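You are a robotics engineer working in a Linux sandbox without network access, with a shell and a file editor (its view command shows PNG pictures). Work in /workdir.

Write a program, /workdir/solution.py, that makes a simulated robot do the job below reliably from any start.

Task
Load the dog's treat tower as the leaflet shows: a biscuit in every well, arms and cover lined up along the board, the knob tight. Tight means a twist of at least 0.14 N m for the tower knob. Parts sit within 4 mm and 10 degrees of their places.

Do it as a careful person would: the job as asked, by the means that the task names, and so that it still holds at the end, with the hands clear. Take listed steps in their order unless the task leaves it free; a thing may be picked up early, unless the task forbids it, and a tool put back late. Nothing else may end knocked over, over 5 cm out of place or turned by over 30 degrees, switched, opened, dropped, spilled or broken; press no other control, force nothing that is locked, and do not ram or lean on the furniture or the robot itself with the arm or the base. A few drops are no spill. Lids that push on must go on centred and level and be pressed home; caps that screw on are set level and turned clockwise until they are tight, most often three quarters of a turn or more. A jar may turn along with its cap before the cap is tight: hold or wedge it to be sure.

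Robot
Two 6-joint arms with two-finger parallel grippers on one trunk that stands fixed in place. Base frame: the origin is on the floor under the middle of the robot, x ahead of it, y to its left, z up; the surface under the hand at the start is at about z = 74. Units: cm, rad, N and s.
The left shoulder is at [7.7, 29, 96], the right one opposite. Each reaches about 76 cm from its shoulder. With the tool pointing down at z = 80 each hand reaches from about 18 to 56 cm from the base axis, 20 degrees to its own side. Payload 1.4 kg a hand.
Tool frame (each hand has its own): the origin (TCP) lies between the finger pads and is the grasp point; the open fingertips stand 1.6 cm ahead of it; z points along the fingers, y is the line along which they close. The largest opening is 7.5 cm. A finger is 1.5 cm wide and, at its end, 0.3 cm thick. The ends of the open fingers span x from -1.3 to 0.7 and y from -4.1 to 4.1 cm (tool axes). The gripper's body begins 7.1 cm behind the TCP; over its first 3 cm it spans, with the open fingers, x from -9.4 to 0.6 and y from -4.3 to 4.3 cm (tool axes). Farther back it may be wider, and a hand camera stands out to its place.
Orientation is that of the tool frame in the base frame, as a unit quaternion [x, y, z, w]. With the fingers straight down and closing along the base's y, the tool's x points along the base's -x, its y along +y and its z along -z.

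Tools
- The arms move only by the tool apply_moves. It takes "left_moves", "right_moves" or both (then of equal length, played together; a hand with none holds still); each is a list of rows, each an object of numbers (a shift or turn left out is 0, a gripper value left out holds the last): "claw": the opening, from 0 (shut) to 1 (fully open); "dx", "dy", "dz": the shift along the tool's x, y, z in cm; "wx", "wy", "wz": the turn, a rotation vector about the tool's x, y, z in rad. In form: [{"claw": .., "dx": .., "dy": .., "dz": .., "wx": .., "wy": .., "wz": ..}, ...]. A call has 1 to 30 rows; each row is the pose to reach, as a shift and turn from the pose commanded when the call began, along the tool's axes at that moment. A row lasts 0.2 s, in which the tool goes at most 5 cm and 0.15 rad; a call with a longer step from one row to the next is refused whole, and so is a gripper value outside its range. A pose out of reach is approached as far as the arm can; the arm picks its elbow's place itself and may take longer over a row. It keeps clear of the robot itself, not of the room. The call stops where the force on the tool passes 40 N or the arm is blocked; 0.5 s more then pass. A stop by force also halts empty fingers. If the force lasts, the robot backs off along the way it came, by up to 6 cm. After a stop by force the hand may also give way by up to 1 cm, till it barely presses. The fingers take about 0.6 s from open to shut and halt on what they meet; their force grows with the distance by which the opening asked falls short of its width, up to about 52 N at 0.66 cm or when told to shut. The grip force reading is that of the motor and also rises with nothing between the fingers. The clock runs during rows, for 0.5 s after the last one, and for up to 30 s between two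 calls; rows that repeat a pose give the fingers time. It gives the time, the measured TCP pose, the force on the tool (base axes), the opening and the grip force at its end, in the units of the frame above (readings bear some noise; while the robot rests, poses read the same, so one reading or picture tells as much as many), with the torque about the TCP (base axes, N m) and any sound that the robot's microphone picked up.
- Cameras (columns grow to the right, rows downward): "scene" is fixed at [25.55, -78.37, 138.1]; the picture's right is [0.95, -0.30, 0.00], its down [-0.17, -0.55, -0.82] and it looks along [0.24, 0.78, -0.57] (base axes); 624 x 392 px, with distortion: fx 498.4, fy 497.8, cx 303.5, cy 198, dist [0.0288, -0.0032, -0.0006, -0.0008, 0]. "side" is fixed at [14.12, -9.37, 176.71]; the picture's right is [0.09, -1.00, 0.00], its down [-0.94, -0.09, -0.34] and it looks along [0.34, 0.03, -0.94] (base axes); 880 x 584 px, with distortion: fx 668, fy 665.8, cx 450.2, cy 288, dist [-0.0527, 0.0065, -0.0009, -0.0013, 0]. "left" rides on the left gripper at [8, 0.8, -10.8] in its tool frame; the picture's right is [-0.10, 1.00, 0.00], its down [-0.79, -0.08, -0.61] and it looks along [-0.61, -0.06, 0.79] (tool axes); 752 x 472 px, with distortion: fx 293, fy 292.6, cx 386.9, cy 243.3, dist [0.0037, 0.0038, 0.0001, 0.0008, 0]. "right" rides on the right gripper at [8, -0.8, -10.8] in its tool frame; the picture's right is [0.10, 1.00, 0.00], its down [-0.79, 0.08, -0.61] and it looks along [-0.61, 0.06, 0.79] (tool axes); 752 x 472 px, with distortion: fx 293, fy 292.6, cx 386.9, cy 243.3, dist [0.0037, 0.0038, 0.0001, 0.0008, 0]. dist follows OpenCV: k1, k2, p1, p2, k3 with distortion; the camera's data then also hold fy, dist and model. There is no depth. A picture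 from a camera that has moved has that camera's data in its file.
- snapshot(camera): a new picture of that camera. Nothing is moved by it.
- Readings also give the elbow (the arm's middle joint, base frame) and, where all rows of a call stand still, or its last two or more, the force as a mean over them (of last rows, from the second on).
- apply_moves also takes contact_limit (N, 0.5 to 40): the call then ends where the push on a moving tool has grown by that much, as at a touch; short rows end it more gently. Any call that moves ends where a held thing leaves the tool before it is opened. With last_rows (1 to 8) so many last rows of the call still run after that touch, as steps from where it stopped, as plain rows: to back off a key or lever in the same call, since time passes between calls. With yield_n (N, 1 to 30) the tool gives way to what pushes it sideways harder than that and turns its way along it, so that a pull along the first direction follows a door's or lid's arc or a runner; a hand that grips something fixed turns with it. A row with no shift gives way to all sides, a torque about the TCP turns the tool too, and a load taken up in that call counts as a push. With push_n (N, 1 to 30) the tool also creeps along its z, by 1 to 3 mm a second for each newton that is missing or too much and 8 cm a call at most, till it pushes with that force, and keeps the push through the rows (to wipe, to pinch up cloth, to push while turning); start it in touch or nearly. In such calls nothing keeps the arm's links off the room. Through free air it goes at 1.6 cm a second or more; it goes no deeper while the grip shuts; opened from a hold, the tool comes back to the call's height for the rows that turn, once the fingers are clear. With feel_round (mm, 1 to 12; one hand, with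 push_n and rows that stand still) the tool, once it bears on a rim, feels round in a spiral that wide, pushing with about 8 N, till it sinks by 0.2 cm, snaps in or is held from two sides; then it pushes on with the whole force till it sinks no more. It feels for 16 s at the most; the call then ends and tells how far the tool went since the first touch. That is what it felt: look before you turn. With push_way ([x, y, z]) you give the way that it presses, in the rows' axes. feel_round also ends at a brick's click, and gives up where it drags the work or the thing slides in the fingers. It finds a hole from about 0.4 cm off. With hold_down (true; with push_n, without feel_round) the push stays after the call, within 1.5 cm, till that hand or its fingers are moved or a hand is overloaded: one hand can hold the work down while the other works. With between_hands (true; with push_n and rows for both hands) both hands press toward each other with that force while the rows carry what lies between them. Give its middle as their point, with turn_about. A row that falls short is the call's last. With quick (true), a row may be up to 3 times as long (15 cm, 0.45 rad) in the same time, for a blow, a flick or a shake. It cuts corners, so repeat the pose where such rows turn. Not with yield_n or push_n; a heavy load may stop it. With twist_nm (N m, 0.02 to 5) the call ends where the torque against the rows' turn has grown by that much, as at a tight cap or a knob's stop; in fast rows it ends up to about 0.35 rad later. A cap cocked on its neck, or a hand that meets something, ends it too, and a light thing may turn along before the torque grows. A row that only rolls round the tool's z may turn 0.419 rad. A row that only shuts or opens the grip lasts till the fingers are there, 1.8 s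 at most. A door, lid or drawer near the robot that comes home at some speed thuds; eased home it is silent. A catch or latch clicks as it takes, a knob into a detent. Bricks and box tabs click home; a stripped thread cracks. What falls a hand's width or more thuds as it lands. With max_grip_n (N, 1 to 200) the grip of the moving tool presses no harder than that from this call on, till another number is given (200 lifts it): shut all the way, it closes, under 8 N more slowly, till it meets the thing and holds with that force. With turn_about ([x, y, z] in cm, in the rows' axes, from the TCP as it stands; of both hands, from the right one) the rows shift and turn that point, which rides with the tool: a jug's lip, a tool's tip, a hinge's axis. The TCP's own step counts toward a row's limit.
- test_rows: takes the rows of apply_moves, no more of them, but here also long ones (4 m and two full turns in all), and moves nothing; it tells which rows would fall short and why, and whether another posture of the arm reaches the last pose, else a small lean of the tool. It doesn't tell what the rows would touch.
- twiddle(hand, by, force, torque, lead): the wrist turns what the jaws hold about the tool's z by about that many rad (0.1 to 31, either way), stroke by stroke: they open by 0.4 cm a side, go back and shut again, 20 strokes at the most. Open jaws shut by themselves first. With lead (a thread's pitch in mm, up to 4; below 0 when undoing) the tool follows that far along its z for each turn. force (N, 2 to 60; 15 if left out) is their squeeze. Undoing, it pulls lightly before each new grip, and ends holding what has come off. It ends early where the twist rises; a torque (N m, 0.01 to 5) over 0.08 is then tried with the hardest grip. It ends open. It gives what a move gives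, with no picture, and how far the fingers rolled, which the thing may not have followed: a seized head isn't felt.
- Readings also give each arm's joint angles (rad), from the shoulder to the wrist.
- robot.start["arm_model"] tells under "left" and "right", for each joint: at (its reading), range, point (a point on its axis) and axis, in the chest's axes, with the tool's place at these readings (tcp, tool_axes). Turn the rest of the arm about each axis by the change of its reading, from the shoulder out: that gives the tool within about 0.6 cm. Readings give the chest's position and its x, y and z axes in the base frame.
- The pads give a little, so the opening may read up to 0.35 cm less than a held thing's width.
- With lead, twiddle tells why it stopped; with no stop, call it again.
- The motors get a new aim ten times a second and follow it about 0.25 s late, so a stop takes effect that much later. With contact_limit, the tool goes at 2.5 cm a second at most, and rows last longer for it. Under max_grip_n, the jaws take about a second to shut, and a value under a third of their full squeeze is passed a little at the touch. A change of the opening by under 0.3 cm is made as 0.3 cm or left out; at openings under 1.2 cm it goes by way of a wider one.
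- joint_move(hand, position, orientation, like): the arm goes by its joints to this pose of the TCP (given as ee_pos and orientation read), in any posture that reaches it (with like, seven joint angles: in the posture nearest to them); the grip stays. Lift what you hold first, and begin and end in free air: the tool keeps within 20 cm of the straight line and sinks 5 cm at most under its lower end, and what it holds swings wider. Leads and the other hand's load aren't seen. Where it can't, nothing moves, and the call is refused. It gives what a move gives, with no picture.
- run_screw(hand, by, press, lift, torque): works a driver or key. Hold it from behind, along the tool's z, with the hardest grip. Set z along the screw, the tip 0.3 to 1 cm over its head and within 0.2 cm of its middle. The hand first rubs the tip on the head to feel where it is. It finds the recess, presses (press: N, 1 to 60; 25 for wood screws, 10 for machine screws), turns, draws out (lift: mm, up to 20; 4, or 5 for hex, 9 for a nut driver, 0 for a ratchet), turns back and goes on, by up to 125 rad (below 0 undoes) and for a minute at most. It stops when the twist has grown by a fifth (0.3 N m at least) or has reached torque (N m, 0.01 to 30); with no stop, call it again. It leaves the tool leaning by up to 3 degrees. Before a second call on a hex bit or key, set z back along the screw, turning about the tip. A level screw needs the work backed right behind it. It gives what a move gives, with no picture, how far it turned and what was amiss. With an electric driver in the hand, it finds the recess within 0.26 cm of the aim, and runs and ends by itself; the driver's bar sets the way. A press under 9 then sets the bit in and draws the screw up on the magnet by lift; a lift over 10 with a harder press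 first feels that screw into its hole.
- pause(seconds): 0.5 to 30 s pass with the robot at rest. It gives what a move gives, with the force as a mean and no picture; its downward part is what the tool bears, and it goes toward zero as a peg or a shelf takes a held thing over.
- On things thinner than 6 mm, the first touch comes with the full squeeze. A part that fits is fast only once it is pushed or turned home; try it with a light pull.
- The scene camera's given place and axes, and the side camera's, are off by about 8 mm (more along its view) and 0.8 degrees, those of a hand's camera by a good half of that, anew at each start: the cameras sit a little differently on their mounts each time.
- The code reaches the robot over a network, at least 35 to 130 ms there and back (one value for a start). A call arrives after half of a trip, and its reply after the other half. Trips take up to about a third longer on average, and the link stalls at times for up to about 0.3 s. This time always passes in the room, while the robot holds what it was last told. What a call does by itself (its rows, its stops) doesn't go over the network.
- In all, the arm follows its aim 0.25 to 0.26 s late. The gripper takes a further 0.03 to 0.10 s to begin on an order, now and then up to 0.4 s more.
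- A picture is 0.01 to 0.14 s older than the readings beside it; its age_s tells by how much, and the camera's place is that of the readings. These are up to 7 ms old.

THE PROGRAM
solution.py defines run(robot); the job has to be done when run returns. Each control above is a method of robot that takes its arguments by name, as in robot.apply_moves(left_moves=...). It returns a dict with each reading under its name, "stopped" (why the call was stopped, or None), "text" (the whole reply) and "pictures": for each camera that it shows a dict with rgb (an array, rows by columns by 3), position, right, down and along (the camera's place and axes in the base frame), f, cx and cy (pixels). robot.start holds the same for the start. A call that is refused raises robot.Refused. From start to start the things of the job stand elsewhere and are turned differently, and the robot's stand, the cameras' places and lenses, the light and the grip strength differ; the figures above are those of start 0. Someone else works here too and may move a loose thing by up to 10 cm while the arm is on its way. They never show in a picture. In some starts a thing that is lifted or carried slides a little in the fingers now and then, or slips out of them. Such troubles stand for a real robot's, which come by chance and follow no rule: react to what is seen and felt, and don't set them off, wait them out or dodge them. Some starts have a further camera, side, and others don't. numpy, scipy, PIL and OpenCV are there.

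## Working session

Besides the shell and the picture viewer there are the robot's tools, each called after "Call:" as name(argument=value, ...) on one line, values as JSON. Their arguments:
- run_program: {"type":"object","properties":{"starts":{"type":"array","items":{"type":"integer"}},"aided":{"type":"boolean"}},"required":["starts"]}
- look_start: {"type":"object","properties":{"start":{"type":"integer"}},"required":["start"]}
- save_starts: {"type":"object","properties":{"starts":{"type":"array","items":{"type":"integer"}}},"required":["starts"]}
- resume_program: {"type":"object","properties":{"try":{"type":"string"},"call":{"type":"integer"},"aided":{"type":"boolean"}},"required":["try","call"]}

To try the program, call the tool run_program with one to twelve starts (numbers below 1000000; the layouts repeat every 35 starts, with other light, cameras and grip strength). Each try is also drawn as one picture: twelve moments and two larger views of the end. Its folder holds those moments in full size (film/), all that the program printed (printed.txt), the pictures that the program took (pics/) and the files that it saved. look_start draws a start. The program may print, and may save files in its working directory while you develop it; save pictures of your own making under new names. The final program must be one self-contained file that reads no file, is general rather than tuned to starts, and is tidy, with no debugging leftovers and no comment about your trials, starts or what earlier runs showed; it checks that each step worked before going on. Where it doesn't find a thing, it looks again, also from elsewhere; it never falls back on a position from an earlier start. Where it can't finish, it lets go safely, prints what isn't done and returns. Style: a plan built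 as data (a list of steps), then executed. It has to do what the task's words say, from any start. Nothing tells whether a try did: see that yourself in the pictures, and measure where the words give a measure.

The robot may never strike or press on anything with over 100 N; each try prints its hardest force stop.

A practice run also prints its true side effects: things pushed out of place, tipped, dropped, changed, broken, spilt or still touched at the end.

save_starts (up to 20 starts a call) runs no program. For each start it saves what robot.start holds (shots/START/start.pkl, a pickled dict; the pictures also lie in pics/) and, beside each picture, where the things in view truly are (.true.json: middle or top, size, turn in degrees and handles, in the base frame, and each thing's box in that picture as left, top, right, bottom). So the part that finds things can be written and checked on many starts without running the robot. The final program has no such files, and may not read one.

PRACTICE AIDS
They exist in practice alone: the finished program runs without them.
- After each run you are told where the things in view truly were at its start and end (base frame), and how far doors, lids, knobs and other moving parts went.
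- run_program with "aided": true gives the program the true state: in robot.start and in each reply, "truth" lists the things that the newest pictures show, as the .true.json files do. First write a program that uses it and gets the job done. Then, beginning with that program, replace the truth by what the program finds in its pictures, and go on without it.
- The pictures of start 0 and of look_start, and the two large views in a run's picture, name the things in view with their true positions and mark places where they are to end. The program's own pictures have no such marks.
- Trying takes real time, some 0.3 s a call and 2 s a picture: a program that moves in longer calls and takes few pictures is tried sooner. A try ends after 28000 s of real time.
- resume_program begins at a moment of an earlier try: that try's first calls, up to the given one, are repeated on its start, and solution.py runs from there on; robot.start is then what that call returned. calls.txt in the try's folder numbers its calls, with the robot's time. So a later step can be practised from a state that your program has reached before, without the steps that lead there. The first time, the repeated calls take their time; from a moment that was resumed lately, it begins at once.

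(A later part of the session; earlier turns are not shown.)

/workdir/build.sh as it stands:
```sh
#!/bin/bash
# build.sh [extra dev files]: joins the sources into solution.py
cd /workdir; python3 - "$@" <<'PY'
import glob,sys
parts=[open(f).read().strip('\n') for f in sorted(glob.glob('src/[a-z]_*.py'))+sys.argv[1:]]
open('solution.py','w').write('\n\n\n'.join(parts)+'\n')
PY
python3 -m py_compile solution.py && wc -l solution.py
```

Call:
run_program(starts=[10,26,12,4,9,13,24,25], aided=true)

```text
start 10: the program ran to its end; ended at 40 s after 45 calls; force stops 0; side effects: none; picture: runs/056_start10/film.png
truly, at the start (base frame, cm): treat tower board middle [60.0, 1.4, 80.4], turned 91.0 degrees; blue swivel arm middle [62.4, -17.5, 75.2], turned 0.0 degrees; dog biscuit middle [44.5, -9.0, 74.7], turned 3.0 degrees; dog biscuit middle [36.3, -12.7, 74.7], turned 98.0 degrees; yellow swivel arm middle [60.0, 30.5, 75.2], turned 0.0 degrees; dog biscuit middle [54.5, 37.6, 74.7], turned -88.0 degrees; dog biscuit middle [39.6, -18.6, 74.7], turned 13.0 degrees; green swivel arm middle [68.1, -32.6, 75.2], turned 166.0 degrees; dog biscuit middle [42.7, 1.5, 74.7], turned 125.0 degrees; dog biscuit middle [40.7, 15.8, 74.7], turned -16.0 degrees; white swivel cover middle [59.1, 22.7, 74.7], turned 0.0 degrees; tower knob middle [41.5, -24.5, 75.2], turned 88.0 degrees
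truly, at the end (base frame, cm): treat tower board middle [60.0, 1.4, 80.4], turned 91.0 degrees; blue swivel arm middle [62.4, -17.5, 75.2], turned 0.0 degrees; dog biscuit middle [44.5, -9.0, 74.7], turned 3.0 degrees; dog biscuit middle [36.3, -12.7, 74.7], turned 98.0 degrees; yellow swivel arm middle [60.0, 30.5, 75.2], turned 0.0 degrees; dog biscuit middle [54.5, 37.6, 74.7], turned -88.0 degrees; dog biscuit middle [39.6, -18.6, 74.7], turned 13.0 degrees; green swivel arm middle [68.1, -32.6, 75.2], turned 166.0 degrees; dog biscuit middle [42.7, 1.5, 74.7], turned 125.0 degrees; dog biscuit middle [40.7, 15.8, 74.7], turned -16.0 degrees; white swivel cover middle [59.1, 22.7, 74.7], turned 0.0 degrees; tower knob middle [41.5, -24.5, 75.2], turned 88.0 degrees
[([3.2, 3.2], [20, 20], [2.89, 2.89]), ([3.2, 3.2], [20, 20], [2.89, 2.89]), ([4.21, 4.21], [20, 20], [3.9, 3.9])]

start 26: the program ran to its end; ended at 37 s after 45 calls; force stops 0; side effects: none; picture: runs/056_start26/film.png
truly, at the start (base frame, cm): treat tower board middle [59.0, -1.6, 80.4], turned 77.0 degrees; blue swivel arm middle [53.2, -22.0, 75.2], turned 2.0 degrees; dog biscuit middle [57.5, 39.3, 74.7], turned 110.0 degrees; dog biscuit middle [39.6, 8.9, 74.7], turned -5.0 degrees; yellow swivel arm middle [49.6, 29.4, 75.2], turned -6.0 degrees; dog biscuit middle [30.1, 2.7, 74.7], turned 47.0 degrees; dog biscuit middle [34.0, -17.3, 74.7], turned 121.0 degrees; green swivel arm middle [60.0, -32.6, 75.2], turned -169.0 degrees; dog biscuit middle [36.5, 18.5, 74.7], turned 0.0 degrees; dog biscuit middle [29.5, -12.1, 74.7], turned 177.0 degrees; white swivel cover middle [58.4, 20.0, 74.7], turned 176.0 degrees; tower knob middle [42.9, -2.9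, 75.2], turned -90.0 degrees
truly, at the end (base frame, cm): treat tower board middle [59.0, -1.6, 80.4], turned 77.0 degrees; blue swivel arm middle [53.2, -22.0, 75.2], turned 2.0 degrees; dog biscuit middle [57.5, 39.3, 74.7], turned 110.0 degrees; dog biscuit middle [39.6, 8.9, 74.7], turned -5.0 degrees; yellow swivel arm middle [49.6, 29.4, 75.2], turned -6.0 degrees; dog biscuit middle [30.1, 2.7, 74.7], turned 47.0 degrees; dog biscuit middle [34.0, -17.3, 74.7], turned 121.0 degrees; green swivel arm middle [60.0, -32.6, 75.2], turned -169.0 degrees; dog biscuit middle [36.5, 18.5, 74.7], turned 0.0 degrees; dog biscuit middle [29.5, -12.1, 74.7], turned 177.0 degrees; white swivel cover middle [58.4, 20.0, 74.7], turned 176.0 degrees; tower knob middle [42.9, -2.9, 75.2], turned -90.0 degrees
[([3.2, 3.2], [20, 20], [2.89, 2.89]), ([3.2, 3.2], [20, 20], [2.89, 2.89]), ([4.21, 4.21], [20, 20], [3.9, 3.9])]

start 12: the program ran to its end; ended at 36 s after 45 calls; force stops 0; side effects: none; picture: runs/056_start12/film.png
truly, at the start (base frame, cm): treat tower board middle [64.0, -3.9, 80.4], turned -91.0 degrees; blue swivel arm middle [60.0, -26.5, 75.2], turned 0.0 degrees; dog biscuit middle [42.7, 16.4, 74.7], turned -151.0 degrees; dog biscuit middle [46.2, -23.0, 74.7], turned -107.0 degrees; yellow swivel arm middle [59.6, 32.4, 75.2], turned 133.0 degrees; dog biscuit middle [41.7, -1.5, 74.7], turned -142.0 degrees; dog biscuit middle [50.6, 3.4, 74.7], turned 126.0 degrees; green swivel arm middle [49.1, -38.9, 75.2], turned -19.0 degrees; dog biscuit middle [38.2, -26.0, 74.7], turned -57.0 degrees; dog biscuit middle [50.0, 9.2, 74.7], turned -180.0 degrees; white swivel cover middle [58.3, 18.4, 74.7], turned 2.0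 degrees; tower knob middle [48.4, -6.7, 75.2], turned -167.0 degrees; scrap tray middle [53.0, -57.2, 75.1], turned -90.0 degrees; thumb nut middle [53.5, -75.0, 86.0], turned -90.0 degrees; stove fan head middle [51.7, -75.0, 83.0], turned -90.0 degrees
truly, at the end (base frame, cm): treat tower board middle [64.0, -3.9, 80.4], turned -91.0 degrees; blue swivel arm middle [60.0, -26.5, 75.2], turned 0.0 degrees; dog biscuit middle [42.7, 16.4, 74.7], turned -151.0 degrees; dog biscuit middle [46.2, -23.0, 74.7], turned -107.0 degrees; yellow swivel arm middle [59.6, 32.4, 75.2], turned 133.0 degrees; dog biscuit middle [41.7, -1.5, 74.7], turned -142.0 degrees; dog biscuit middle [50.6, 3.4, 74.7], turned 126.0 degrees; green swivel arm middle [49.1, -38.9, 75.2], turned -19.0 degrees; dog biscuit middle [38.2, -26.0, 74.7], turned -57.0 degrees; dog biscuit middle [50.0, 9.2, 74.7], turned -180.0 degrees; white swivel cover middle [58.3, 18.4, 74.7], turned 2.0 degrees; tower knob middle [48.4, -6.7, 75.2], turned -167.0 degrees; scrap tray middle [53.0, -57.2, 75.1], turned -90.0 degrees; thumb nut middle [53.5, -75.0, 86.0], turned -90.0 degrees; stove fan head middle [51.7, -75.0, 83.0], turned -90.0 degrees
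[([3.2, 3.2], [20, 20], [2.91, 2.91]), ([3.2, 3.2], [20, 20], [2.91, 2.91]), ([4.2, 4.2], [20, 20], [3.89, 3.89])]

start 4: the program ran to its end; ended at 32 s after 39 calls; force stops 0; side effects: none; picture: runs/056_start4/film.png
truly, at the start (base frame, cm): treat tower board middle [55.4, -1.2, 80.4], turned -89.0 degrees; blue swivel arm middle [56.9, -22.4, 75.2], turned -10.0 degrees; dog biscuit middle [32.4, 7.3, 74.7], turned 15.0 degrees; dog biscuit middle [35.7, 0.0, 74.7], turned -93.0 degrees; yellow swivel arm middle [48.8, 36.0, 75.2], turned -18.0 degrees; dog biscuit middle [38.7, 25.3, 74.7], turned 174.0 degrees; dog biscuit middle [29.8, 13.1, 74.7], turned 17.0 degrees; green swivel arm middle [54.7, -37.0, 75.2], turned 153.0 degrees; dog biscuit middle [39.6, -17.5, 74.7], turned 169.0 degrees; dog biscuit middle [30.5, -0.4, 74.7], turned -12.0 degrees; white swivel cover middle [54.3, 22.9, 74.7], turned 6.0 degrees; tower knob middle [40.9, -6.7, 75.2], turned -24.0 degrees
truly, at the end (base frame, cm): treat tower board middle [55.4, -1.2, 80.4], turned -89.0 degrees; blue swivel arm middle [56.9, -22.4, 75.2], turned -10.0 degrees; dog biscuit middle [32.4, 7.3, 74.7], turned 15.0 degrees; dog biscuit middle [35.7, 0.0, 74.7], turned -93.0 degrees; yellow swivel arm middle [48.8, 36.0, 75.2], turned -18.0 degrees; dog biscuit middle [38.7, 25.3, 74.7], turned 174.0 degrees; dog biscuit middle [29.8, 13.1, 74.7], turned 17.0 degrees; green swivel arm middle [54.7, -37.0, 75.2], turned 153.0 degrees; dog biscuit middle [39.6, -17.5, 74.7], turned 169.0 degrees; dog biscuit middle [30.5, -0.4, 74.7], turned -12.0 degrees; white swivel cover middle [54.3, 22.9, 74.7], turned 6.0 degrees; tower knob middle [40.9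, -6.7, 75.2], turned -24.0 degrees
[([3.18, 3.18], [17, 17], [2.9, 2.9]), ([3.18, 3.18], [17, 17], [2.9, 2.9]), ([4.2, 4.2], [20, 20], [3.88, 3.88])]

start 9: the program ran to its end; ended at 39 s after 45 calls; force stops 0; side effects: none; picture: runs/056_start9/film.png
truly, at the start (base frame, cm): treat tower board middle [50.9, -4.9, 80.4], turned -95.0 degrees; blue swivel arm middle [39.7, -29.1, 75.2], turned 173.0 degrees; dog biscuit middle [40.0, 24.3, 74.7], turned 89.0 degrees; dog biscuit middle [36.9, -2.6, 74.7], turned -67.0 degrees; yellow swivel arm middle [47.4, 32.0, 75.2], turned 174.0 degrees; dog biscuit middle [34.7, 6.5, 74.7], turned 105.0 degrees; dog biscuit middle [57.1, -27.8, 74.7], turned 146.0 degrees; green swivel arm middle [53.0, -40.2, 75.2], turned -176.0 degrees; dog biscuit middle [64.7, -31.1, 74.7], turned 62.0 degrees; dog biscuit middle [36.4, -17.2, 74.7], turned -125.0 degrees; white swivel cover middle [54.9, 16.7, 74.7], turned -7.0 degrees; tower knob middle [30.7, -10.4, 75.2], turned 78.0 degrees; scrap tray middle [48.0, -57.2, 75.1], turned -90.0 degrees
truly, at the end (base frame, cm): treat tower board middle [50.9, -4.9, 80.4], turned -95.0 degrees; blue swivel arm middle [39.7, -29.1, 75.2], turned 173.0 degrees; dog biscuit middle [40.0, 24.3, 74.7], turned 89.0 degrees; dog biscuit middle [36.9, -2.6, 74.7], turned -67.0 degrees; yellow swivel arm middle [47.4, 32.0, 75.2], turned 174.0 degrees; dog biscuit middle [34.7, 6.5, 74.7], turned 105.0 degrees; dog biscuit middle [57.1, -27.8, 74.7], turned 146.0 degrees; green swivel arm middle [53.0, -40.2, 75.2], turned -176.0 degrees; dog biscuit middle [64.7, -31.1, 74.7], turned 62.0 degrees; dog biscuit middle [36.4, -17.2, 74.7], turned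 -125.0 degrees; white swivel cover middle [54.9, 16.7, 74.7], turned -7.0 degrees; tower knob middle [30.7, -10.4, 75.2], turned 78.0 degrees; scrap tray middle [48.0, -57.2, 75.1], turned -90.0 degrees
[([3.2, 3.2], [20, 20], [2.9, 2.9]), ([3.2, 3.2], [20, 20], [2.9, 2.9]), ([4.2, 4.2], [20, 20], [3.9, 3.9])]

start 13: the program ran to its end; ended at 43 s after 47 calls; force stops 0; side effects: none; picture: runs/056_start13/film.png
truly, at the start (base frame, cm): treat tower board middle [56.0, -1.4, 80.4], turned -80.0 degrees; blue swivel arm middle [55.0, -21.5, 75.2], turned 0.0 degrees; dog biscuit middle [66.5, 31.1, 74.7], turned 71.0 degrees; dog biscuit middle [38.0, 11.5, 74.7], turned -118.0 degrees; yellow swivel arm middle [37.0, 30.3, 75.2], turned 98.0 degrees; dog biscuit middle [35.4, -19.3, 74.7], turned -142.0 degrees; dog biscuit middle [37.4, -6.0, 74.7], turned 80.0 degrees; green swivel arm middle [54.9, -35.8, 75.2], turned 178.0 degrees; dog biscuit middle [37.6, -12.7, 74.7], turned 90.0 degrees; dog biscuit middle [31.4, 15.2, 74.7], turned -173.0 degrees; white swivel cover middle [56.6, 21.7, 74.7], turned 8.0 degrees; tower knob middle [40.4, -27.3, 75.2], turned 106.0 degrees
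truly, at the end (base frame, cm): treat tower board middle [56.0, -1.4, 80.4], turned -80.0 degrees; blue swivel arm middle [55.0, -21.5, 75.2], turned 0.0 degrees; dog biscuit middle [66.5, 31.1, 74.7], turned 71.0 degrees; dog biscuit middle [38.0, 11.5, 74.7], turned -118.0 degrees; yellow swivel arm middle [37.0, 30.3, 75.2], turned 98.0 degrees; dog biscuit middle [35.4, -19.3, 74.7], turned -142.0 degrees; dog biscuit middle [37.4, -6.0, 74.7], turned 80.0 degrees; green swivel arm middle [54.9, -35.8, 75.2], turned 178.0 degrees; dog biscuit middle [37.6, -12.7, 74.7], turned 90.0 degrees; dog biscuit middle [31.4, 15.2, 74.7], turned -173.0 degrees; white swivel cover middle [56.6, 21.7, 74.7], turned 8.0 degrees; tower knob middle [40.4, -27.3, 75.2], turned 106.0 degrees
[([3.19, 3.19], [21, 21], [2.91, 2.91]), ([3.19, 3.19], [21, 21], [2.91, 2.91]), ([4.2, 4.2], [20, 20], [3.89, 3.89])]

start 24: the program ran to its end; ended at 38 s after 45 calls; force stops 0; side effects: none; picture: runs/056_start24/film.png
truly, at the start (base frame, cm): treat tower board middle [61.9, 5.7, 80.4], turned 92.0 degrees; blue swivel arm middle [64.6, -19.7, 75.2], turned 5.0 degrees; dog biscuit middle [31.3, -3.4, 74.7], turned 67.0 degrees; dog biscuit middle [35.1, 32.0, 74.7], turned 10.0 degrees; yellow swivel arm middle [57.7, 43.2, 75.2], turned -63.0 degrees; dog biscuit middle [37.0, -9.0, 74.7], turned 128.0 degrees; dog biscuit middle [37.6, 4.6, 74.7], turned 46.0 degrees; green swivel arm middle [47.2, -29.9, 75.2], turned -174.0 degrees; dog biscuit middle [38.2, -20.2, 74.7], turned -75.0 degrees; dog biscuit middle [27.6, 11.5, 74.7], turned -23.0 degrees; white swivel cover middle [59.5, 27.2, 74.7], turned -3.0 degrees; tower knob middle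 [47.0, -15.6, 75.2], turned -87.0 degrees
truly, at the end (base frame, cm): treat tower board middle [61.9, 5.7, 80.4], turned 92.0 degrees; blue swivel arm middle [64.6, -19.7, 75.2], turned 5.0 degrees; dog biscuit middle [31.3, -3.4, 74.7], turned 67.0 degrees; dog biscuit middle [35.1, 32.0, 74.7], turned 10.0 degrees; yellow swivel arm middle [57.7, 43.2, 75.2], turned -63.0 degrees; dog biscuit middle [37.0, -9.0, 74.7], turned 128.0 degrees; dog biscuit middle [37.6, 4.6, 74.7], turned 46.0 degrees; green swivel arm middle [47.2, -29.9, 75.2], turned -174.0 degrees; dog biscuit middle [38.2, -20.2, 74.7], turned -75.0 degrees; dog biscuit middle [27.6, 11.5, 74.7], turned -23.0 degrees; white swivel cover middle [59.5, 27.2, 74.7], turned -3.0 degrees; tower knob middle [47.0, -15.6, 75.2], turned -87.0 degrees
[([3.2, 3.2], [20, 20], [2.9, 2.9]), ([3.2, 3.2], [20, 20], [2.9, 2.9]), ([4.19, 4.19], [20, 20], [3.91, 3.91])]

start 25: the program ran to its end; ended at 39 s after 47 calls; force stops 0; side effects: none; picture: runs/056_start25/film.png
truly, at the start (base frame, cm): treat tower board middle [58.6, -6.9, 80.4], turned -90.0 degrees; blue swivel arm middle [55.0, -26.5, 75.2], turned 0.0 degrees; dog biscuit middle [36.9, -16.6, 74.7], turned -134.0 degrees; dog biscuit middle [45.3, -13.5, 74.7], turned 96.0 degrees; yellow swivel arm middle [61.6, 29.1, 75.2], turned 161.0 degrees; dog biscuit middle [40.3, -23.4, 74.7], turned 130.0 degrees; dog biscuit middle [35.5, 18.9, 74.7], turned -95.0 degrees; green swivel arm middle [51.5, -40.1, 75.2], turned 3.0 degrees; dog biscuit middle [39.6, 11.1, 74.7], turned 43.0 degrees; dog biscuit middle [43.6, -7.5, 74.7], turned 21.0 degrees; white swivel cover middle [54.8, 14.8, 74.7], turned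 -7.0 degrees; tower knob middle [34.4, -5.1, 75.2], turned 55.0 degrees
truly, at the end (base frame, cm): treat tower board middle [58.6, -6.9, 80.4], turned -90.0 degrees; blue swivel arm middle [55.0, -26.5, 75.2], turned 0.0 degrees; dog biscuit middle [36.9, -16.6, 74.7], turned -134.0 degrees; dog biscuit middle [45.3, -13.5, 74.7], turned 96.0 degrees; yellow swivel arm middle [61.6, 29.1, 75.2], turned 161.0 degrees; dog biscuit middle [40.3, -23.4, 74.7], turned 130.0 degrees; dog biscuit middle [35.5, 18.9, 74.7], turned -95.0 degrees; green swivel arm middle [51.5, -40.1, 75.2], turned 3.0 degrees; dog biscuit middle [39.6, 11.1, 74.7], turned 43.0 degrees; dog biscuit middle [43.6, -7.5, 74.7], turned 21.0 degrees; white swivel cover middle [54.8, 14.8, 74.7], turned -7.0 degrees; tower knob middle [34.4, -5.1, 75.2], turned 55.0 degrees
[([3.19, 3.19], [21, 21], [2.91, 2.91]), ([3.19, 3.19], [21, 21], [2.91, 2.91]), ([4.19, 4.19], [20, 20], [3.91, 3.91])]
```

```bash
cd /workdir; cat > solution.py <<'E'
import numpy as np
def run(robot):
    def g(l):
        o = robot.apply_moves(left_moves=[{"claw": l / 7.5}], right_moves=[{"claw": l / 7.5}])
        return np.array([o['left_finger_gap'], o['right_finger_gap']])
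    def phase(): return np.mean([g(x) - x for x in (6.6, 6.1, 5.7, 5.0, 4.6, 4.1, 3.7, 3.2, 2.8, 2.3, 2.9, 3.5)], axis=0).round(3)
    print('fresh', phase())
    print('shut', g(0), g(0), phase())
    print('shut', g(0), phase())
    print('top', g(7.25), g(7.5), phase())
    print('shut', g(0), g(0), 'open', g(7.5), phase())
E
```

```text
(no output)
```

Call:
run_program(starts=[10,26,4,13], aided=true)

```text
start 10: the program ran to its end; ended at 72 s after 68 calls; force stops 0; side effects: none; picture: runs/057_start10/film.png
truly, at the start (base frame, cm): treat tower board middle [60.0, 1.4, 80.4], turned 91.0 degrees; blue swivel arm middle [62.4, -17.5, 75.2], turned 0.0 degrees; dog biscuit middle [44.5, -9.0, 74.7], turned 3.0 degrees; dog biscuit middle [36.3, -12.7, 74.7], turned 98.0 degrees; yellow swivel arm middle [60.0, 30.5, 75.2], turned 0.0 degrees; dog biscuit middle [54.5, 37.6, 74.7], turned -88.0 degrees; dog biscuit middle [39.6, -18.6, 74.7], turned 13.0 degrees; green swivel arm middle [68.1, -32.6, 75.2], turned 166.0 degrees; dog biscuit middle [42.7, 1.5, 74.7], turned 125.0 degrees; dog biscuit middle [40.7, 15.8, 74.7], turned -16.0 degrees; white swivel cover middle [59.1, 22.7, 74.7], turned 0.0 degrees; tower knob middle [41.5, -24.5, 75.2], turned 88.0 degrees
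truly, at the end (base frame, cm): treat tower board middle [60.0, 1.4, 80.4], turned 91.0 degrees; blue swivel arm middle [62.4, -17.5, 75.2], turned 0.0 degrees; dog biscuit middle [44.5, -9.0, 74.7], turned 3.0 degrees; dog biscuit middle [36.3, -12.7, 74.7], turned 98.0 degrees; yellow swivel arm middle [60.0, 30.5, 75.2], turned 0.0 degrees; dog biscuit middle [54.5, 37.6, 74.7], turned -88.0 degrees; dog biscuit middle [39.6, -18.6, 74.7], turned 13.0 degrees; green swivel arm middle [68.1, -32.6, 75.2], turned 166.0 degrees; dog biscuit middle [42.7, 1.5, 74.7], turned 125.0 degrees; dog biscuit middle [40.7, 15.8, 74.7], turned -16.0 degrees; white swivel cover middle [59.1, 22.7, 74.7], turned 0.0 degrees; tower knob middle [41.5, -24.5, 75.2], turned 88.0 degrees
fresh [-0.002 -0.002]
shut [0. 0.] [0. 0.] [-0.019  0.045]
shut [0. 0.] [-0.006  0.003]
top [7.29 7.22] [7.29 7.49] [-0.006 -0.002]
shut [0. 0.] [0. 0.] open [7.49 7.49] [-0.019 -0.019]

start 26: the program ran to its end; ended at 67 s after 68 calls; force stops 0; side effects: none; picture: runs/057_start26/film.png
truly, at the start (base frame, cm): treat tower board middle [59.0, -1.6, 80.4], turned 77.0 degrees; blue swivel arm middle [53.2, -22.0, 75.2], turned 2.0 degrees; dog biscuit middle [57.5, 39.3, 74.7], turned 110.0 degrees; dog biscuit middle [39.6, 8.9, 74.7], turned -5.0 degrees; yellow swivel arm middle [49.6, 29.4, 75.2], turned -6.0 degrees; dog biscuit middle [30.1, 2.7, 74.7], turned 47.0 degrees; dog biscuit middle [34.0, -17.3, 74.7], turned 121.0 degrees; green swivel arm middle [60.0, -32.6, 75.2], turned -169.0 degrees; dog biscuit middle [36.5, 18.5, 74.7], turned 0.0 degrees; dog biscuit middle [29.5, -12.1, 74.7], turned 177.0 degrees; white swivel cover middle [58.4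, 20.0, 74.7], turned 176.0 degrees; tower knob middle [42.9, -2.9, 75.2], turned -90.0 degrees
truly, at the end (base frame, cm): treat tower board middle [59.0, -1.6, 80.4], turned 77.0 degrees; blue swivel arm middle [53.2, -22.0, 75.2], turned 2.0 degrees; dog biscuit middle [57.5, 39.3, 74.7], turned 110.0 degrees; dog biscuit middle [39.6, 8.9, 74.7], turned -5.0 degrees; yellow swivel arm middle [49.6, 29.4, 75.2], turned -6.0 degrees; dog biscuit middle [30.1, 2.7, 74.7], turned 47.0 degrees; dog biscuit middle [34.0, -17.3, 74.7], turned 121.0 degrees; green swivel arm middle [60.0, -32.6, 75.2], turned -169.0 degrees; dog biscuit middle [36.5, 18.5, 74.7], turned 0.0 degrees; dog biscuit middle [29.5, -12.1, 74.7], turned 177.0 degrees; white swivel cover middle [58.4, 20.0, 74.7], turned 176.0 degrees; tower knob middle [42.9, -2.9, 75.2], turned -90.0 degrees
fresh [-0.002 -0.002]
shut [0. 0.] [0. 0.] [-0.006 -0.006]
shut [0. 0.] [ 0.019 -0.002]
top [7.22 7.29] [7.49 7.29] [-0.002 -0.002]
shut [0. 0.] [0. 0.] open [7.49 7.49] [-0.002 -0.002]

start 4: the program ran to its end; ended at 70 s after 68 calls; force stops 0; side effects: none; picture: runs/057_start4/film.png
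truly, at the start (base frame, cm): treat tower board middle [55.4, -1.2, 80.4], turned -89.0 degrees; blue swivel arm middle [56.9, -22.4, 75.2], turned -10.0 degrees; dog biscuit middle [32.4, 7.3, 74.7], turned 15.0 degrees; dog biscuit middle [35.7, 0.0, 74.7], turned -93.0 degrees; yellow swivel arm middle [48.8, 36.0, 75.2], turned -18.0 degrees; dog biscuit middle [38.7, 25.3, 74.7], turned 174.0 degrees; dog biscuit middle [29.8, 13.1, 74.7], turned 17.0 degrees; green swivel arm middle [54.7, -37.0, 75.2], turned 153.0 degrees; dog biscuit middle [39.6, -17.5, 74.7], turned 169.0 degrees; dog biscuit middle [30.5, -0.4, 74.7], turned -12.0 degrees; white swivel cover middle [54.3, 22.9, 74.7], turned 6.0 degrees; tower knob middle [40.9, -6.7, 75.2], turned -24.0 degrees
truly, at the end (base frame, cm): treat tower board middle [55.4, -1.2, 80.4], turned -89.0 degrees; blue swivel arm middle [56.9, -22.4, 75.2], turned -10.0 degrees; dog biscuit middle [32.4, 7.3, 74.7], turned 15.0 degrees; dog biscuit middle [35.7, 0.0, 74.7], turned -93.0 degrees; yellow swivel arm middle [48.8, 36.0, 75.2], turned -18.0 degrees; dog biscuit middle [38.7, 25.3, 74.7], turned 174.0 degrees; dog biscuit middle [29.8, 13.1, 74.7], turned 17.0 degrees; green swivel arm middle [54.7, -37.0, 75.2], turned 153.0 degrees; dog biscuit middle [39.6, -17.5, 74.7], turned 169.0 degrees; dog biscuit middle [30.5, -0.4, 74.7], turned -12.0 degrees; white swivel cover middle [54.3, 22.9, 74.7], turned 6.0 degrees; tower knob middle [40.9, -6.7, 75.2], turned -24.0 degrees
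fresh [-0.002 -0.002]
shut [0. 0.] [0. 0.] [-0.011 -0.055]
shut [0. 0.] [-0.032 -0.055]
top [7.28 7.24] [7.28 7.24] [-0.032 -0.055]
shut [0. 0.] [0. 0.] open [7.46 7.49] [-0.032 -0.002]

start 13: the program ran to its end; ended at 73 s after 68 calls; force stops 0; side effects: none; picture: runs/057_start13/film.png
truly, at the start (base frame, cm): treat tower board middle [56.0, -1.4, 80.4], turned -80.0 degrees; blue swivel arm middle [55.0, -21.5, 75.2], turned 0.0 degrees; dog biscuit middle [66.5, 31.1, 74.7], turned 71.0 degrees; dog biscuit middle [38.0, 11.5, 74.7], turned -118.0 degrees; yellow swivel arm middle [37.0, 30.3, 75.2], turned 98.0 degrees; dog biscuit middle [35.4, -19.3, 74.7], turned -142.0 degrees; dog biscuit middle [37.4, -6.0, 74.7], turned 80.0 degrees; green swivel arm middle [54.9, -35.8, 75.2], turned 178.0 degrees; dog biscuit middle [37.6, -12.7, 74.7], turned 90.0 degrees; dog biscuit middle [31.4, 15.2, 74.7], turned -173.0 degrees; white swivel cover middle [56.6, 21.7, 74.7], turned 8.0 degrees; tower knob middle [40.4, -27.3, 75.2], turned 106.0 degrees
truly, at the end (base frame, cm): treat tower board middle [56.0, -1.4, 80.4], turned -80.0 degrees; blue swivel arm middle [55.0, -21.5, 75.2], turned 0.0 degrees; dog biscuit middle [66.5, 31.1, 74.7], turned 71.0 degrees; dog biscuit middle [38.0, 11.5, 74.7], turned -118.0 degrees; yellow swivel arm middle [37.0, 30.3, 75.2], turned 98.0 degrees; dog biscuit middle [35.4, -19.3, 74.7], turned -142.0 degrees; dog biscuit middle [37.4, -6.0, 74.7], turned 80.0 degrees; green swivel arm middle [54.9, -35.8, 75.2], turned 178.0 degrees; dog biscuit middle [37.6, -12.7, 74.7], turned 90.0 degrees; dog biscuit middle [31.4, 15.2, 74.7], turned -173.0 degrees; white swivel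 cover middle [56.6, 21.7, 74.7], turned 8.0 degrees; tower knob middle [40.4, -27.3, 75.2], turned 106.0 degrees
fresh [0.001 0.001]
shut [0. 0.] [0. 0.] [-0.021 -0.038]
shut [0. 0.] [ 0.029 -0.021]
top [7.22 7.28] [7.5  7.28] [ 0.001 -0.021]
shut [0. 0.] [0. 0.] open [7.45 7.5 ] [-0.003  0.001]
```

```bash
cd /workdir; echo == 9; awk '$1>=50' runs/050_start9/log.txt | cut -c1-220 | head -40; echo == 13; tail -n 22 runs/050_start13/log.txt | cut -c1-200; echo == 24; cat runs/050_start24/log.txt | cut -c1-200
```

```text
== 9
  51   101  look 8 r d[-0.1 -0.1  0.1  0.   0.3 -0.1] board 0.83/53 blue  0.58/62 est[-0.15 -0.02  6.17] true[0.  0.  6.2] yaw -0.3/0 tilt 0.2/1 0.1s
  51   101   SITS blue arm -0.9 [-0.14 -0.02  0.37] [-3.1, -1.3, -1.7]
  51   101  slid in 8 calls [-0.01  0.14 -0.37 -0.21  0.06  0.26] [-3.1, -1.3, -1.7]
  54   105  look 9 r d[-0.   0.2 -0.1  0.1 -0.3  0.1] board 0.86/67 blue  0.79/69 yaw 1.3/2 0.1s
  54   105 STEP line_up 3.0
  54   105 STEP fill blue arm 1
  54   105  take biscuit left tilt 40 [39.7  23.62 74.  ]
  57   118  look 10 l d[-0.1  0.3 -0.1 -0.2 -0.3 -0. ] biscu 0.95/29 0.1s
  59   120  look 11 l d[-0.   0.   0.1  0.2  0.   0.1] biscu 0.87/27 0.1s
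  63   126   gap 2.96 2.9
  66   135  look 12 l d[-0.6 -0.  -0.2 -0.   0.3 -0.2] board 0.66/78 blue  0.49/101 yaw 0.9/2 biscu 0.94/19 est[6.86 0.86 9.42] true[6.95 0.91 9.5 ] yaw -9.8/81 tilt 0.9/1 0.1s
  69   138  look 13 l d[ 0.   0.3  0.1  0.4 -0.2  0.4] board 0.62/85 blue  0.40/80 yaw 1.8/2 biscu 0.95/19 est[7.2  0.01 7.96] true[7.13 0.02 7.9 ] yaw -8.5/82 tilt 0.6/0 0.5s
  71   140  look 14 l d[ 0.1  0.3  0.   0.  -0.1  0.3] board 0.61/85 blue  0.38/80 yaw 1.9/2 biscu 0.95/19 est[7.2  0.05 7.96] true[7.13 0.02 7.9 ] yaw -8.2/82 tilt 0.5/0 0.6s
  73   142  look 15 l d[-0.  -0.  -0.   0.   0.1  0.1] board 0.60/84 blue  0.40/82 yaw 1.9/2 biscu 0.94/19 est[6.85 0.27 7.95] true[6.8  0.29 7.9 ] yaw -8.3/82 tilt 0.3/0 0.6s
  76   146 TROUBLE the blue arm isn't where it was
  76   146  look 16 l d[-0.  -0.1  0.  -0.1  0.1 -0.1] board 0.60/91 blue  0.22/64 yaw 1.9/2 biscu 0.93/19 est[6.61 0.21 6.43] true[6.61 0.18 6.5 ] yaw -7.5/83 tilt 0.7/1 0.5s
  78   152  look 17 l d[-0.4  0.2 -0.2  0.3  0.1 -0. ] board 0.70/77 blue  0.55/105 yaw 1.1/2 biscu 0.96/19 est[ 6.98  0.54 10.43] true[ 7.07  0.62 10.5 ] yaw -7.9/82 tilt 0.4/0 0.1s
  81   155  look 18 l d[-0.2 -0.   0.   0.  -0.1  0.1] board 0.61/83 blue  0.37/83 yaw 1.8/2 biscu 0.94/19 est[6.84 0.24 8.06] true[6.81 0.19 8.  ] yaw -9.3/81 tilt 0.6/0 0.5s
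  85   161 TROUBLE the blue arm isn't where it was
  85   161  look 19 l d[ 0.1  0.1 -0.   0.1  0.2  0.2] board 0.61/92 blue  0.24/61 yaw 1.8/2 biscu 0.89/19 est[6.82 0.13 6.17] true[6.82 0.09 6.2 ] yaw -7.1/83 tilt 0.7/1 0.5s
  87   166  look 20 l d[-0.4  0.1 -0.2  0.2  0.3 -0.1] board 0.68/78 blue  0.50/99 yaw 1.1/2 biscu 0.91/19 est[7.   0.95 9.53] true[7.14 1.03 9.6 ] yaw -8.2/82 tilt 1.3/1 0.1s
  89   168  look 21 l d[-0.1  0.   0.1 -0.  -0.   0.1] board 0.59/84 blue  0.42/83 yaw 1.7/2 biscu 0.94/19 est[6.83 0.27 8.08] true[6.9 0.3 8.1] yaw -8.9/81 tilt 0.2/0 0.1s
  91   171 TROUBLE the blue arm isn't where it was
  91   171  look 22 l d[0.1 0.  0.  0.1 0.  0.1] board 0.60/92 blue  0.24/63 yaw 1.7/2 biscu 0.86/19 est[6.89 0.19 6.54] true[6.91 0.2  6.6 ] yaw -8.1/82 tilt 0.1/0 0.5s
  93   176  look 23 l d[-0.5  0.1 -0.2  0.1  0.4 -0. ] board 0.69/77 blue  0.52/107 yaw 1.0/2 biscu 0.95/19 est[ 6.57  0.8  10.  ] true[ 6.65  0.88 10.1 ] yaw -8.4/82 tilt 0.6/1 0.1s
  95   178  look 24 l d[-0.1  0.1  0.1  0.2 -0.1  0.2] board 0.60/83 blue  0.39/81 yaw 1.8/2 biscu 0.93/19 est[7.01 0.24 7.96] true[7.01 0.21 7.9 ] yaw -8.7/82 tilt 0.2/0 0.5s
  98   182 TROUBLE the blue arm isn't where it was
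  98   182  look 25 l d[ 0.1  0.2 -0.  -0.1 -0.   0. ] board 0.63/94 blue  0.22/59 yaw 1.8/2 biscu 0.92/16 est[6.91 0.1  6.15] true[6.92 0.1  6.2 ] yaw -8.5/82 tilt 0.1/0 0.5s
 100   188  look 26 l d[-0.4  0.2 -0.2  0.3  0.3  0.1] board 0.71/76 blue  0.55/103 yaw 1.2/2 biscu 0.95/19 est[ 7.    0.73 10.19] true[ 7.06  0.82 10.3 ] yaw -7.4/83 tilt 0.8/1 0.1s
 102   190  look 27 l d[-0.2 -0.   0.1 -0.  -0.1 -0. ] board 0.61/83 blue  0.39/82 yaw 1.9/2 biscu 0.94/19 est[6.9  0.42 7.82] true[6.89 0.4  7.8 ] yaw -9.1/81 tilt 0.1/1 0.5s
 104   192 TROUBLE the blue arm isn't where it was
 104   192  look 28 l d[ 0.1  0.  -0.  -0.2  0.1 -0. ] board 0.63/91 blue  0.23/62 yaw 1.9/2 biscu 0.88/19 est[6.82 0.14 6.39] true[6.81 0.19 6.4 ] yaw -8.1/82 tilt 0.2/0 0.5s
 106   198  look 29 l d[-0.4  0.1 -0.2  0.3  0.3  0. ] board 0.70/77 blue  0.54/102 yaw 1.1/2 biscu 0.96/19 est[6.83 0.91 9.83] true[6.94 1.01 9.9 ] yaw -7.9/82 tilt 1.1/1 0.1s
 109   201  look 30 l d[ 0.   0.3  0.1  0.  -0.2  0.3] board 0.62/85 blue  0.39/81 yaw 1.8/2 biscu 0.95/19 est[7.24 0.09 8.11] true[7.22 0.13 8.1 ] yaw -8.7/82 tilt 0.9/0 0.5s
 111   204  look 31 l d[-0.   0.  -0.   0.1 -0.1  0.2] board 0.60/84 blue  0.38/81 yaw 1.9/2 biscu 0.95/19 est[6.89 0.15 7.85] true[6.92 0.1  7.8 ] yaw -8.3/82 tilt 0.4/0 0.5s
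 113   206 TROUBLE the blue arm isn't where it was
 113   206  look 32 l d[ 0.2  0.  -0.  -0.2  0.5 -0. ] board 0.60/91 blue  0.26/63 yaw 1.9/2 biscu 0.89/19 est[6.9  0.14 6.49] true[6.81 0.19 6.5 ] yaw -7.3/82 tilt 0.6/1 0.5s
 113   206 STEP withdraw
 113   206  set_down
 116   214  look 33 l d[ 0.3  0.7 -0.6  0.6 -0.5  0.4] 0.1s
== 13
 134   250  locate yellow arm 1 from [37.1  31.26 74.  ] to False None 0.30
 134   250  look 29 l d[ 0.  -0.   0.   0.3  0.6 -0. ] yello 0.43/108 0.4s
 138   256   gap 3.95 54.5
 140   262  look 30 l d[ 0.6  0.1 -0.5  0.8  0.4 -0.1] board 0.91/22 yello 0.61/105 est[-5.78  6.3  17.54] true[-5.91  6.22 17.5 ] yaw 39.5/40 tilt 0.6/0 0.1s
 142   265  look 31 l d[-0.1 -0.2 -0.1 -0.2 -0.   0. ] board 0.90/33 yello 0.62/101 est[-0.32 -0.02 16.24] true[-0.43 -0.13 16.3 ] yaw 39.9/40 tilt 0.4/0 SLID [-0.02  0.   -0.62] 1.0 0.1s
 149   275  look 32 l d[-0.   0.   0.  -0.1 -0.1  0.1] board 0.94/36 yello 0.61/101 est[ 0.03  0.02 15.29] true[ 0.   0.  15.5] yaw 40.0/40 tilt 0.5/1 0.1s
 153   280  look 33 l d[-0.1  0.   0.1  0.  -0.   0. ] board 0.90/44 yello 0.60/100 est[-0.02  0.02 13.48] true[-0.1   0.02 13.6 ] yaw 40.0/40 tilt 0.3/0 0.1s
 155   287  look 34 l d[ 0.1  0.   0.1 -0.1 -0.1  0. ] board 0.91/52 yello 0.59/100 est[-0.02  0.07 11.59] true[ 0.   0.  11.7] yaw 40.0/40 tilt 1.0/1 0.1s
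 155   287   SITS yellow arm 0.3 [-0.05 -0.08 -1.26] [-0.4, 1.0, -0.5]
 158   292  look 35 l d[-0.1  0.2  0.2  0.1  0.2 -0. ] board 0.93/70 yello 0.54/92 est[ 0.06 -0.    6.89] true[0.  0.  6.9] yaw 40.0/40 tilt 0.4/1 0.1s
 158   292   SITS yellow arm -0.9 [-0.04  0.04  0.04] [-2.7, -0.2, 0.2]
 158   292  slid in 9 calls [ 0.   -0.05 -0.04  0.34  0.22  0.01] [-2.7, -0.2, 0.2]
 161   295  look 36 l d[ 0.3 -0.3 -0.3  0.1  0.4 -0.1] board 0.86/65 yello 0.68/77 yaw 39.7/40 0.1s
 161   295 STEP line_up 3.0
 161   295 TROUBLE the left hand doesn't reach that far
 161   295 TROUBLE the left hand doesn't reach that far
 161   295 TROUBLE the left hand doesn't reach that far
 161   295 TROUBLE the left hand doesn't reach that far
 161   295 TROUBLE the left hand doesn't reach that far
 161   295 TROUBLE the left hand doesn't reach that far
 161   295 STEP withdraw
 162   301 END cpu 32
== 24
   0     0 STEP survey
  25    36  offsets [-1.4  0.   0.2 -4.8  1.3 -2.2] [-1.4 -1.4 -0.2  6.1 -1.7 -1.7] known 12
  25    36 STEP thread blue arm
  25    36  take blue arm right tilt 48 [ 64.59 -18.3   74.  ]
  27    63  locate blue arm 1 from [ 64.68 -18.39  74.  ] to [ 66.45 -18.26  74.  ] None 0.56
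  27    63  look 1 r d[-0.1  0.1 -0.1 -0.  -0.   0.5] blue  0.67/114 0.4s
  27    63 TROUBLE the blue arm has been moved
  27    63   gap 5.98 0.0
  27    63  take blue arm right tilt 48 [ 66.03 -18.21  74.  ]
  29    68  look 2 r d[-0.5  0.3 -0.2 -0.1 -0.1  0.6] blue  0.68/106 0.1s
  31    70  locate blue arm 1 from [ 65.72 -18.11  74.  ] to False None 0.32
  31    70  look 3 r d[-0.   0.1  0.1 -0.2  0.3  0. ] blue  0.47/72 1.7s
  37    80 TROUBLE the fingers don't get around the blue arm
  37    80   gap 5.96 0.0
  38    86 TROUBLE the left hand doesn't reach that far
  38    86 TROUBLE the left hand doesn't reach that far
  38    86 TROUBLE the left hand doesn't reach that far
  38    86 TROUBLE the left hand doesn't reach that far
  38    86 STEP withdraw
  38    86 END cpu 24
```

```bash
cd /workdir; ./build.sh dev/wrap.py; cat dev/replay.py dev/common.py dev/t54.py dev/t43.py; cd dev; python replay.py 050_start9 15 16
```

```text
1963 solution.py
from vis import *
import sys,vis
def restore(run,n):
    d='/workdir/runs/'+run
    st,side,wanted,p,tr=pickle.load(open(f'{d}/looks/{n:03d}.pkl','rb'))
    if os.path.exists(d+'/start.pkl'): start=pickle.load(open(d+'/start.pkl','rb'))
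    else: start=load(int(run.split('start')[1]))
    S=Scene(Fake(start))
    for h,dd in zip(S.hands,st['hands']):
        for k,v in dd.items(): setattr(h,k,v)
        h.camera.local=dd['mount']; h.tool.local=twisted(h.modelled(),h.fix)
    for t,(known,local,parent) in zip(S.things,st['things']):
        t.known,t.local=known,local
        t.parent=None if parent is None else S.things[parent] if parent>=0 else S.hands[parent+2].tool
        if parent is not None and parent<0: S.hands[parent+2].held=t
    for t,l in zip(S.things,st.get('laid') or [t.local for t in S.things]): t.laid=l
    hand=S.hands[side=='right']; p=dict(p,rgb=cv2.imdecode(p['rgb'],1),cast=hand.cast); hand.picture=lambda:p
    return S,hand,[S.things[i] for i in wanted],tr
import os
_rf=Scene.refine
def _refine(S,*a,**k): S.edges=_rf(S,*a,**k); return S.edges
Scene.refine=_refine
def relook(run,n):
    S,hand,wanted,tr=restore(run,n)
    try: S.look(hand,*wanted)
    except Trouble as e: print(n,e)
    return S,hand,wanted,tr
if __name__=='__main__':
    ims=[]
    for a in sys.argv[2:]:
        run,n=a.split(':') if ':' in a else (sys.argv[1],a)
        S,hand,wanted,tr=relook(run,int(n)); print(n,*['%s %.2f/%d'%(w.name,w.support,w.seen) for w in wanted])
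        ims.append(draw(View(hand.picture(),hand.camera),[],1)[::-1,::-1] if not S.edges else draw(S.edges[0].view,S.edges,1)[::-1,::-1])
    mont(ims,'a.png',2,1)
import pickle, json, numpy as np, cv2
def load(n):
    return pickle.load(open(f'/workdir/shots/{n}/start.pkl','rb'))
def truth(n):
    import glob
    out={}
    for f in sorted(glob.glob(f'/workdir/shots/{n}/pics/*.true.json')):
        for t in json.load(open(f))['things']:
            out[(t['name'],tuple(t['centre']))]=t
    return list(out.values())
def save(name,rgb): cv2.imwrite('/workdir/dev/'+name, np.ascontiguousarray(rgb[...,::-1]))
def mont(ims,name,cols=2,scale=1):
    ims=[cv2.resize(a,None,fx=scale,fy=scale,interpolation=cv2.INTER_CUBIC if scale>1 else cv2.INTER_AREA) for a in ims]
    h=max(a.shape[0] for a in ims); w=max(a.shape[1] for a in ims)
    ims=[np.pad(a,((0,h-a.shape[0]),(0,w-a.shape[1]),(0,0))) for a in ims]
    while len(ims)%cols: ims.append(np.zeros_like(ims[0]))
    save(name,np.vstack([np.hstack(ims[i:i+cols]) for i in range(0,len(ims),cols)]))
def rd(f): return cv2.imread(f)[...,::-1].copy()
# calibrate again on saved surveys; compare with what the run found
from t42 import *
for run in sys.argv[1:]:
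    d='/workdir/runs/'+run; f=sorted(glob.glob(d+'/survey_*.pkl'))
    if not f: continue
    st=pickle.load(open(sorted(glob.glob(d+'/state_*.pkl'))[0],'rb'))[0]
    S=Scene(Fake(pickle.load(open(d+'/start.pkl','rb')) if os.path.exists(d+'/start.pkl') else load(int(run.split('start')[1])))); ok=S.calibrate(shots_of(S,f[-1]))
    print(run,ok,sum(t.known for t in S.things),sum(k for k,_,_ in st['things']),np.array([length(t.place-l[:3,3]) for t,(k,l,_) in zip(S.things[:6],st['things'])]).round(1),np.array([t.support for t in S.things[:6]]),flush=True)
# replay all looks; report troubles and large errors against the truth, relative to the board
from replay import *
import glob,vis
KEY={'board': 'treat', 'blue arm': 'blue', 'yellow arm': 'yellow', 'green arm': 'green', 'cover': 'white', 'knob': 'tower', 'biscuit': 'dog'}
def err(S,w,tr):
    b=[x for x in tr if 'board' in x['name']]; c=[x for x in tr if x['name'].startswith(KEY[w.name])]
    if not b or not c: return None
    b=b[0]; Bt=flat(*b['centre'][:2],74,np.radians(b['yaw']))
    if abs(wrap(yaw_of(Bt)-yaw_of(S.board.pose)))>1.5: Bt=Bt@flat(0,0,0,np.pi)
    e=carry(Bt@inverse(S.board.pose)@w.pose,(0,0,w.shape.height/2))
    return min((e-x['centre'] for x in c),key=length)
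if __name__=='__main__':
  exec(os.environ.get('SET',''),vars(vis)); E={}; U={}; low=[]
  for run in sys.argv[1:]:
    laid=None
    for f in sorted(glob.glob(f'/workdir/runs/{run}/looks/*.pkl')):
        n=int(f[-7:-4]); S,hand,wanted,tr=restore(run,n)
        if not S.board.known: continue
        if hand.held is None: laid=None
        elif laid is None: laid=hand.held.local
        if hand.held: hand.held.laid=laid; hand.squeeze=2
        try: S.look(hand,*wanted)
        except Trouble as e: print(run,n,e); continue
        for w in wanted:
            U.setdefault(w.kind+('H' if w.held else 'P' if w.parent else ''),[]).append(w.support)
            if w.support<0.36: low.append('%s:%d %s %.2f'%(run,n,w.name[:5],w.support))
        if hand.held in wanted and tr and (e:=err(S,hand.held,tr)) is not None:
            if length(e[:2])>0.35: print('   ',run,n,hand.held.name,e,'%.2f'%hand.held.support)
            else: E.setdefault(hand.held.kind,[]).append(e)
  print(*['%s rms %s'%(k,np.sqrt((np.array(v)**2).mean(0)).round(3).tolist()) for k,v in E.items()])
  print(*['%s %s'%(k,np.percentile(v,[0,10,50])) for k,v in sorted(U.items())]); print(low)
15 board 0.57/84 blue arm 0.35/82 biscuit 0.93/19
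16 the blue arm isn't where it was
16 board 0.54/91 blue arm 0.18/64 biscuit 0.90/19
```

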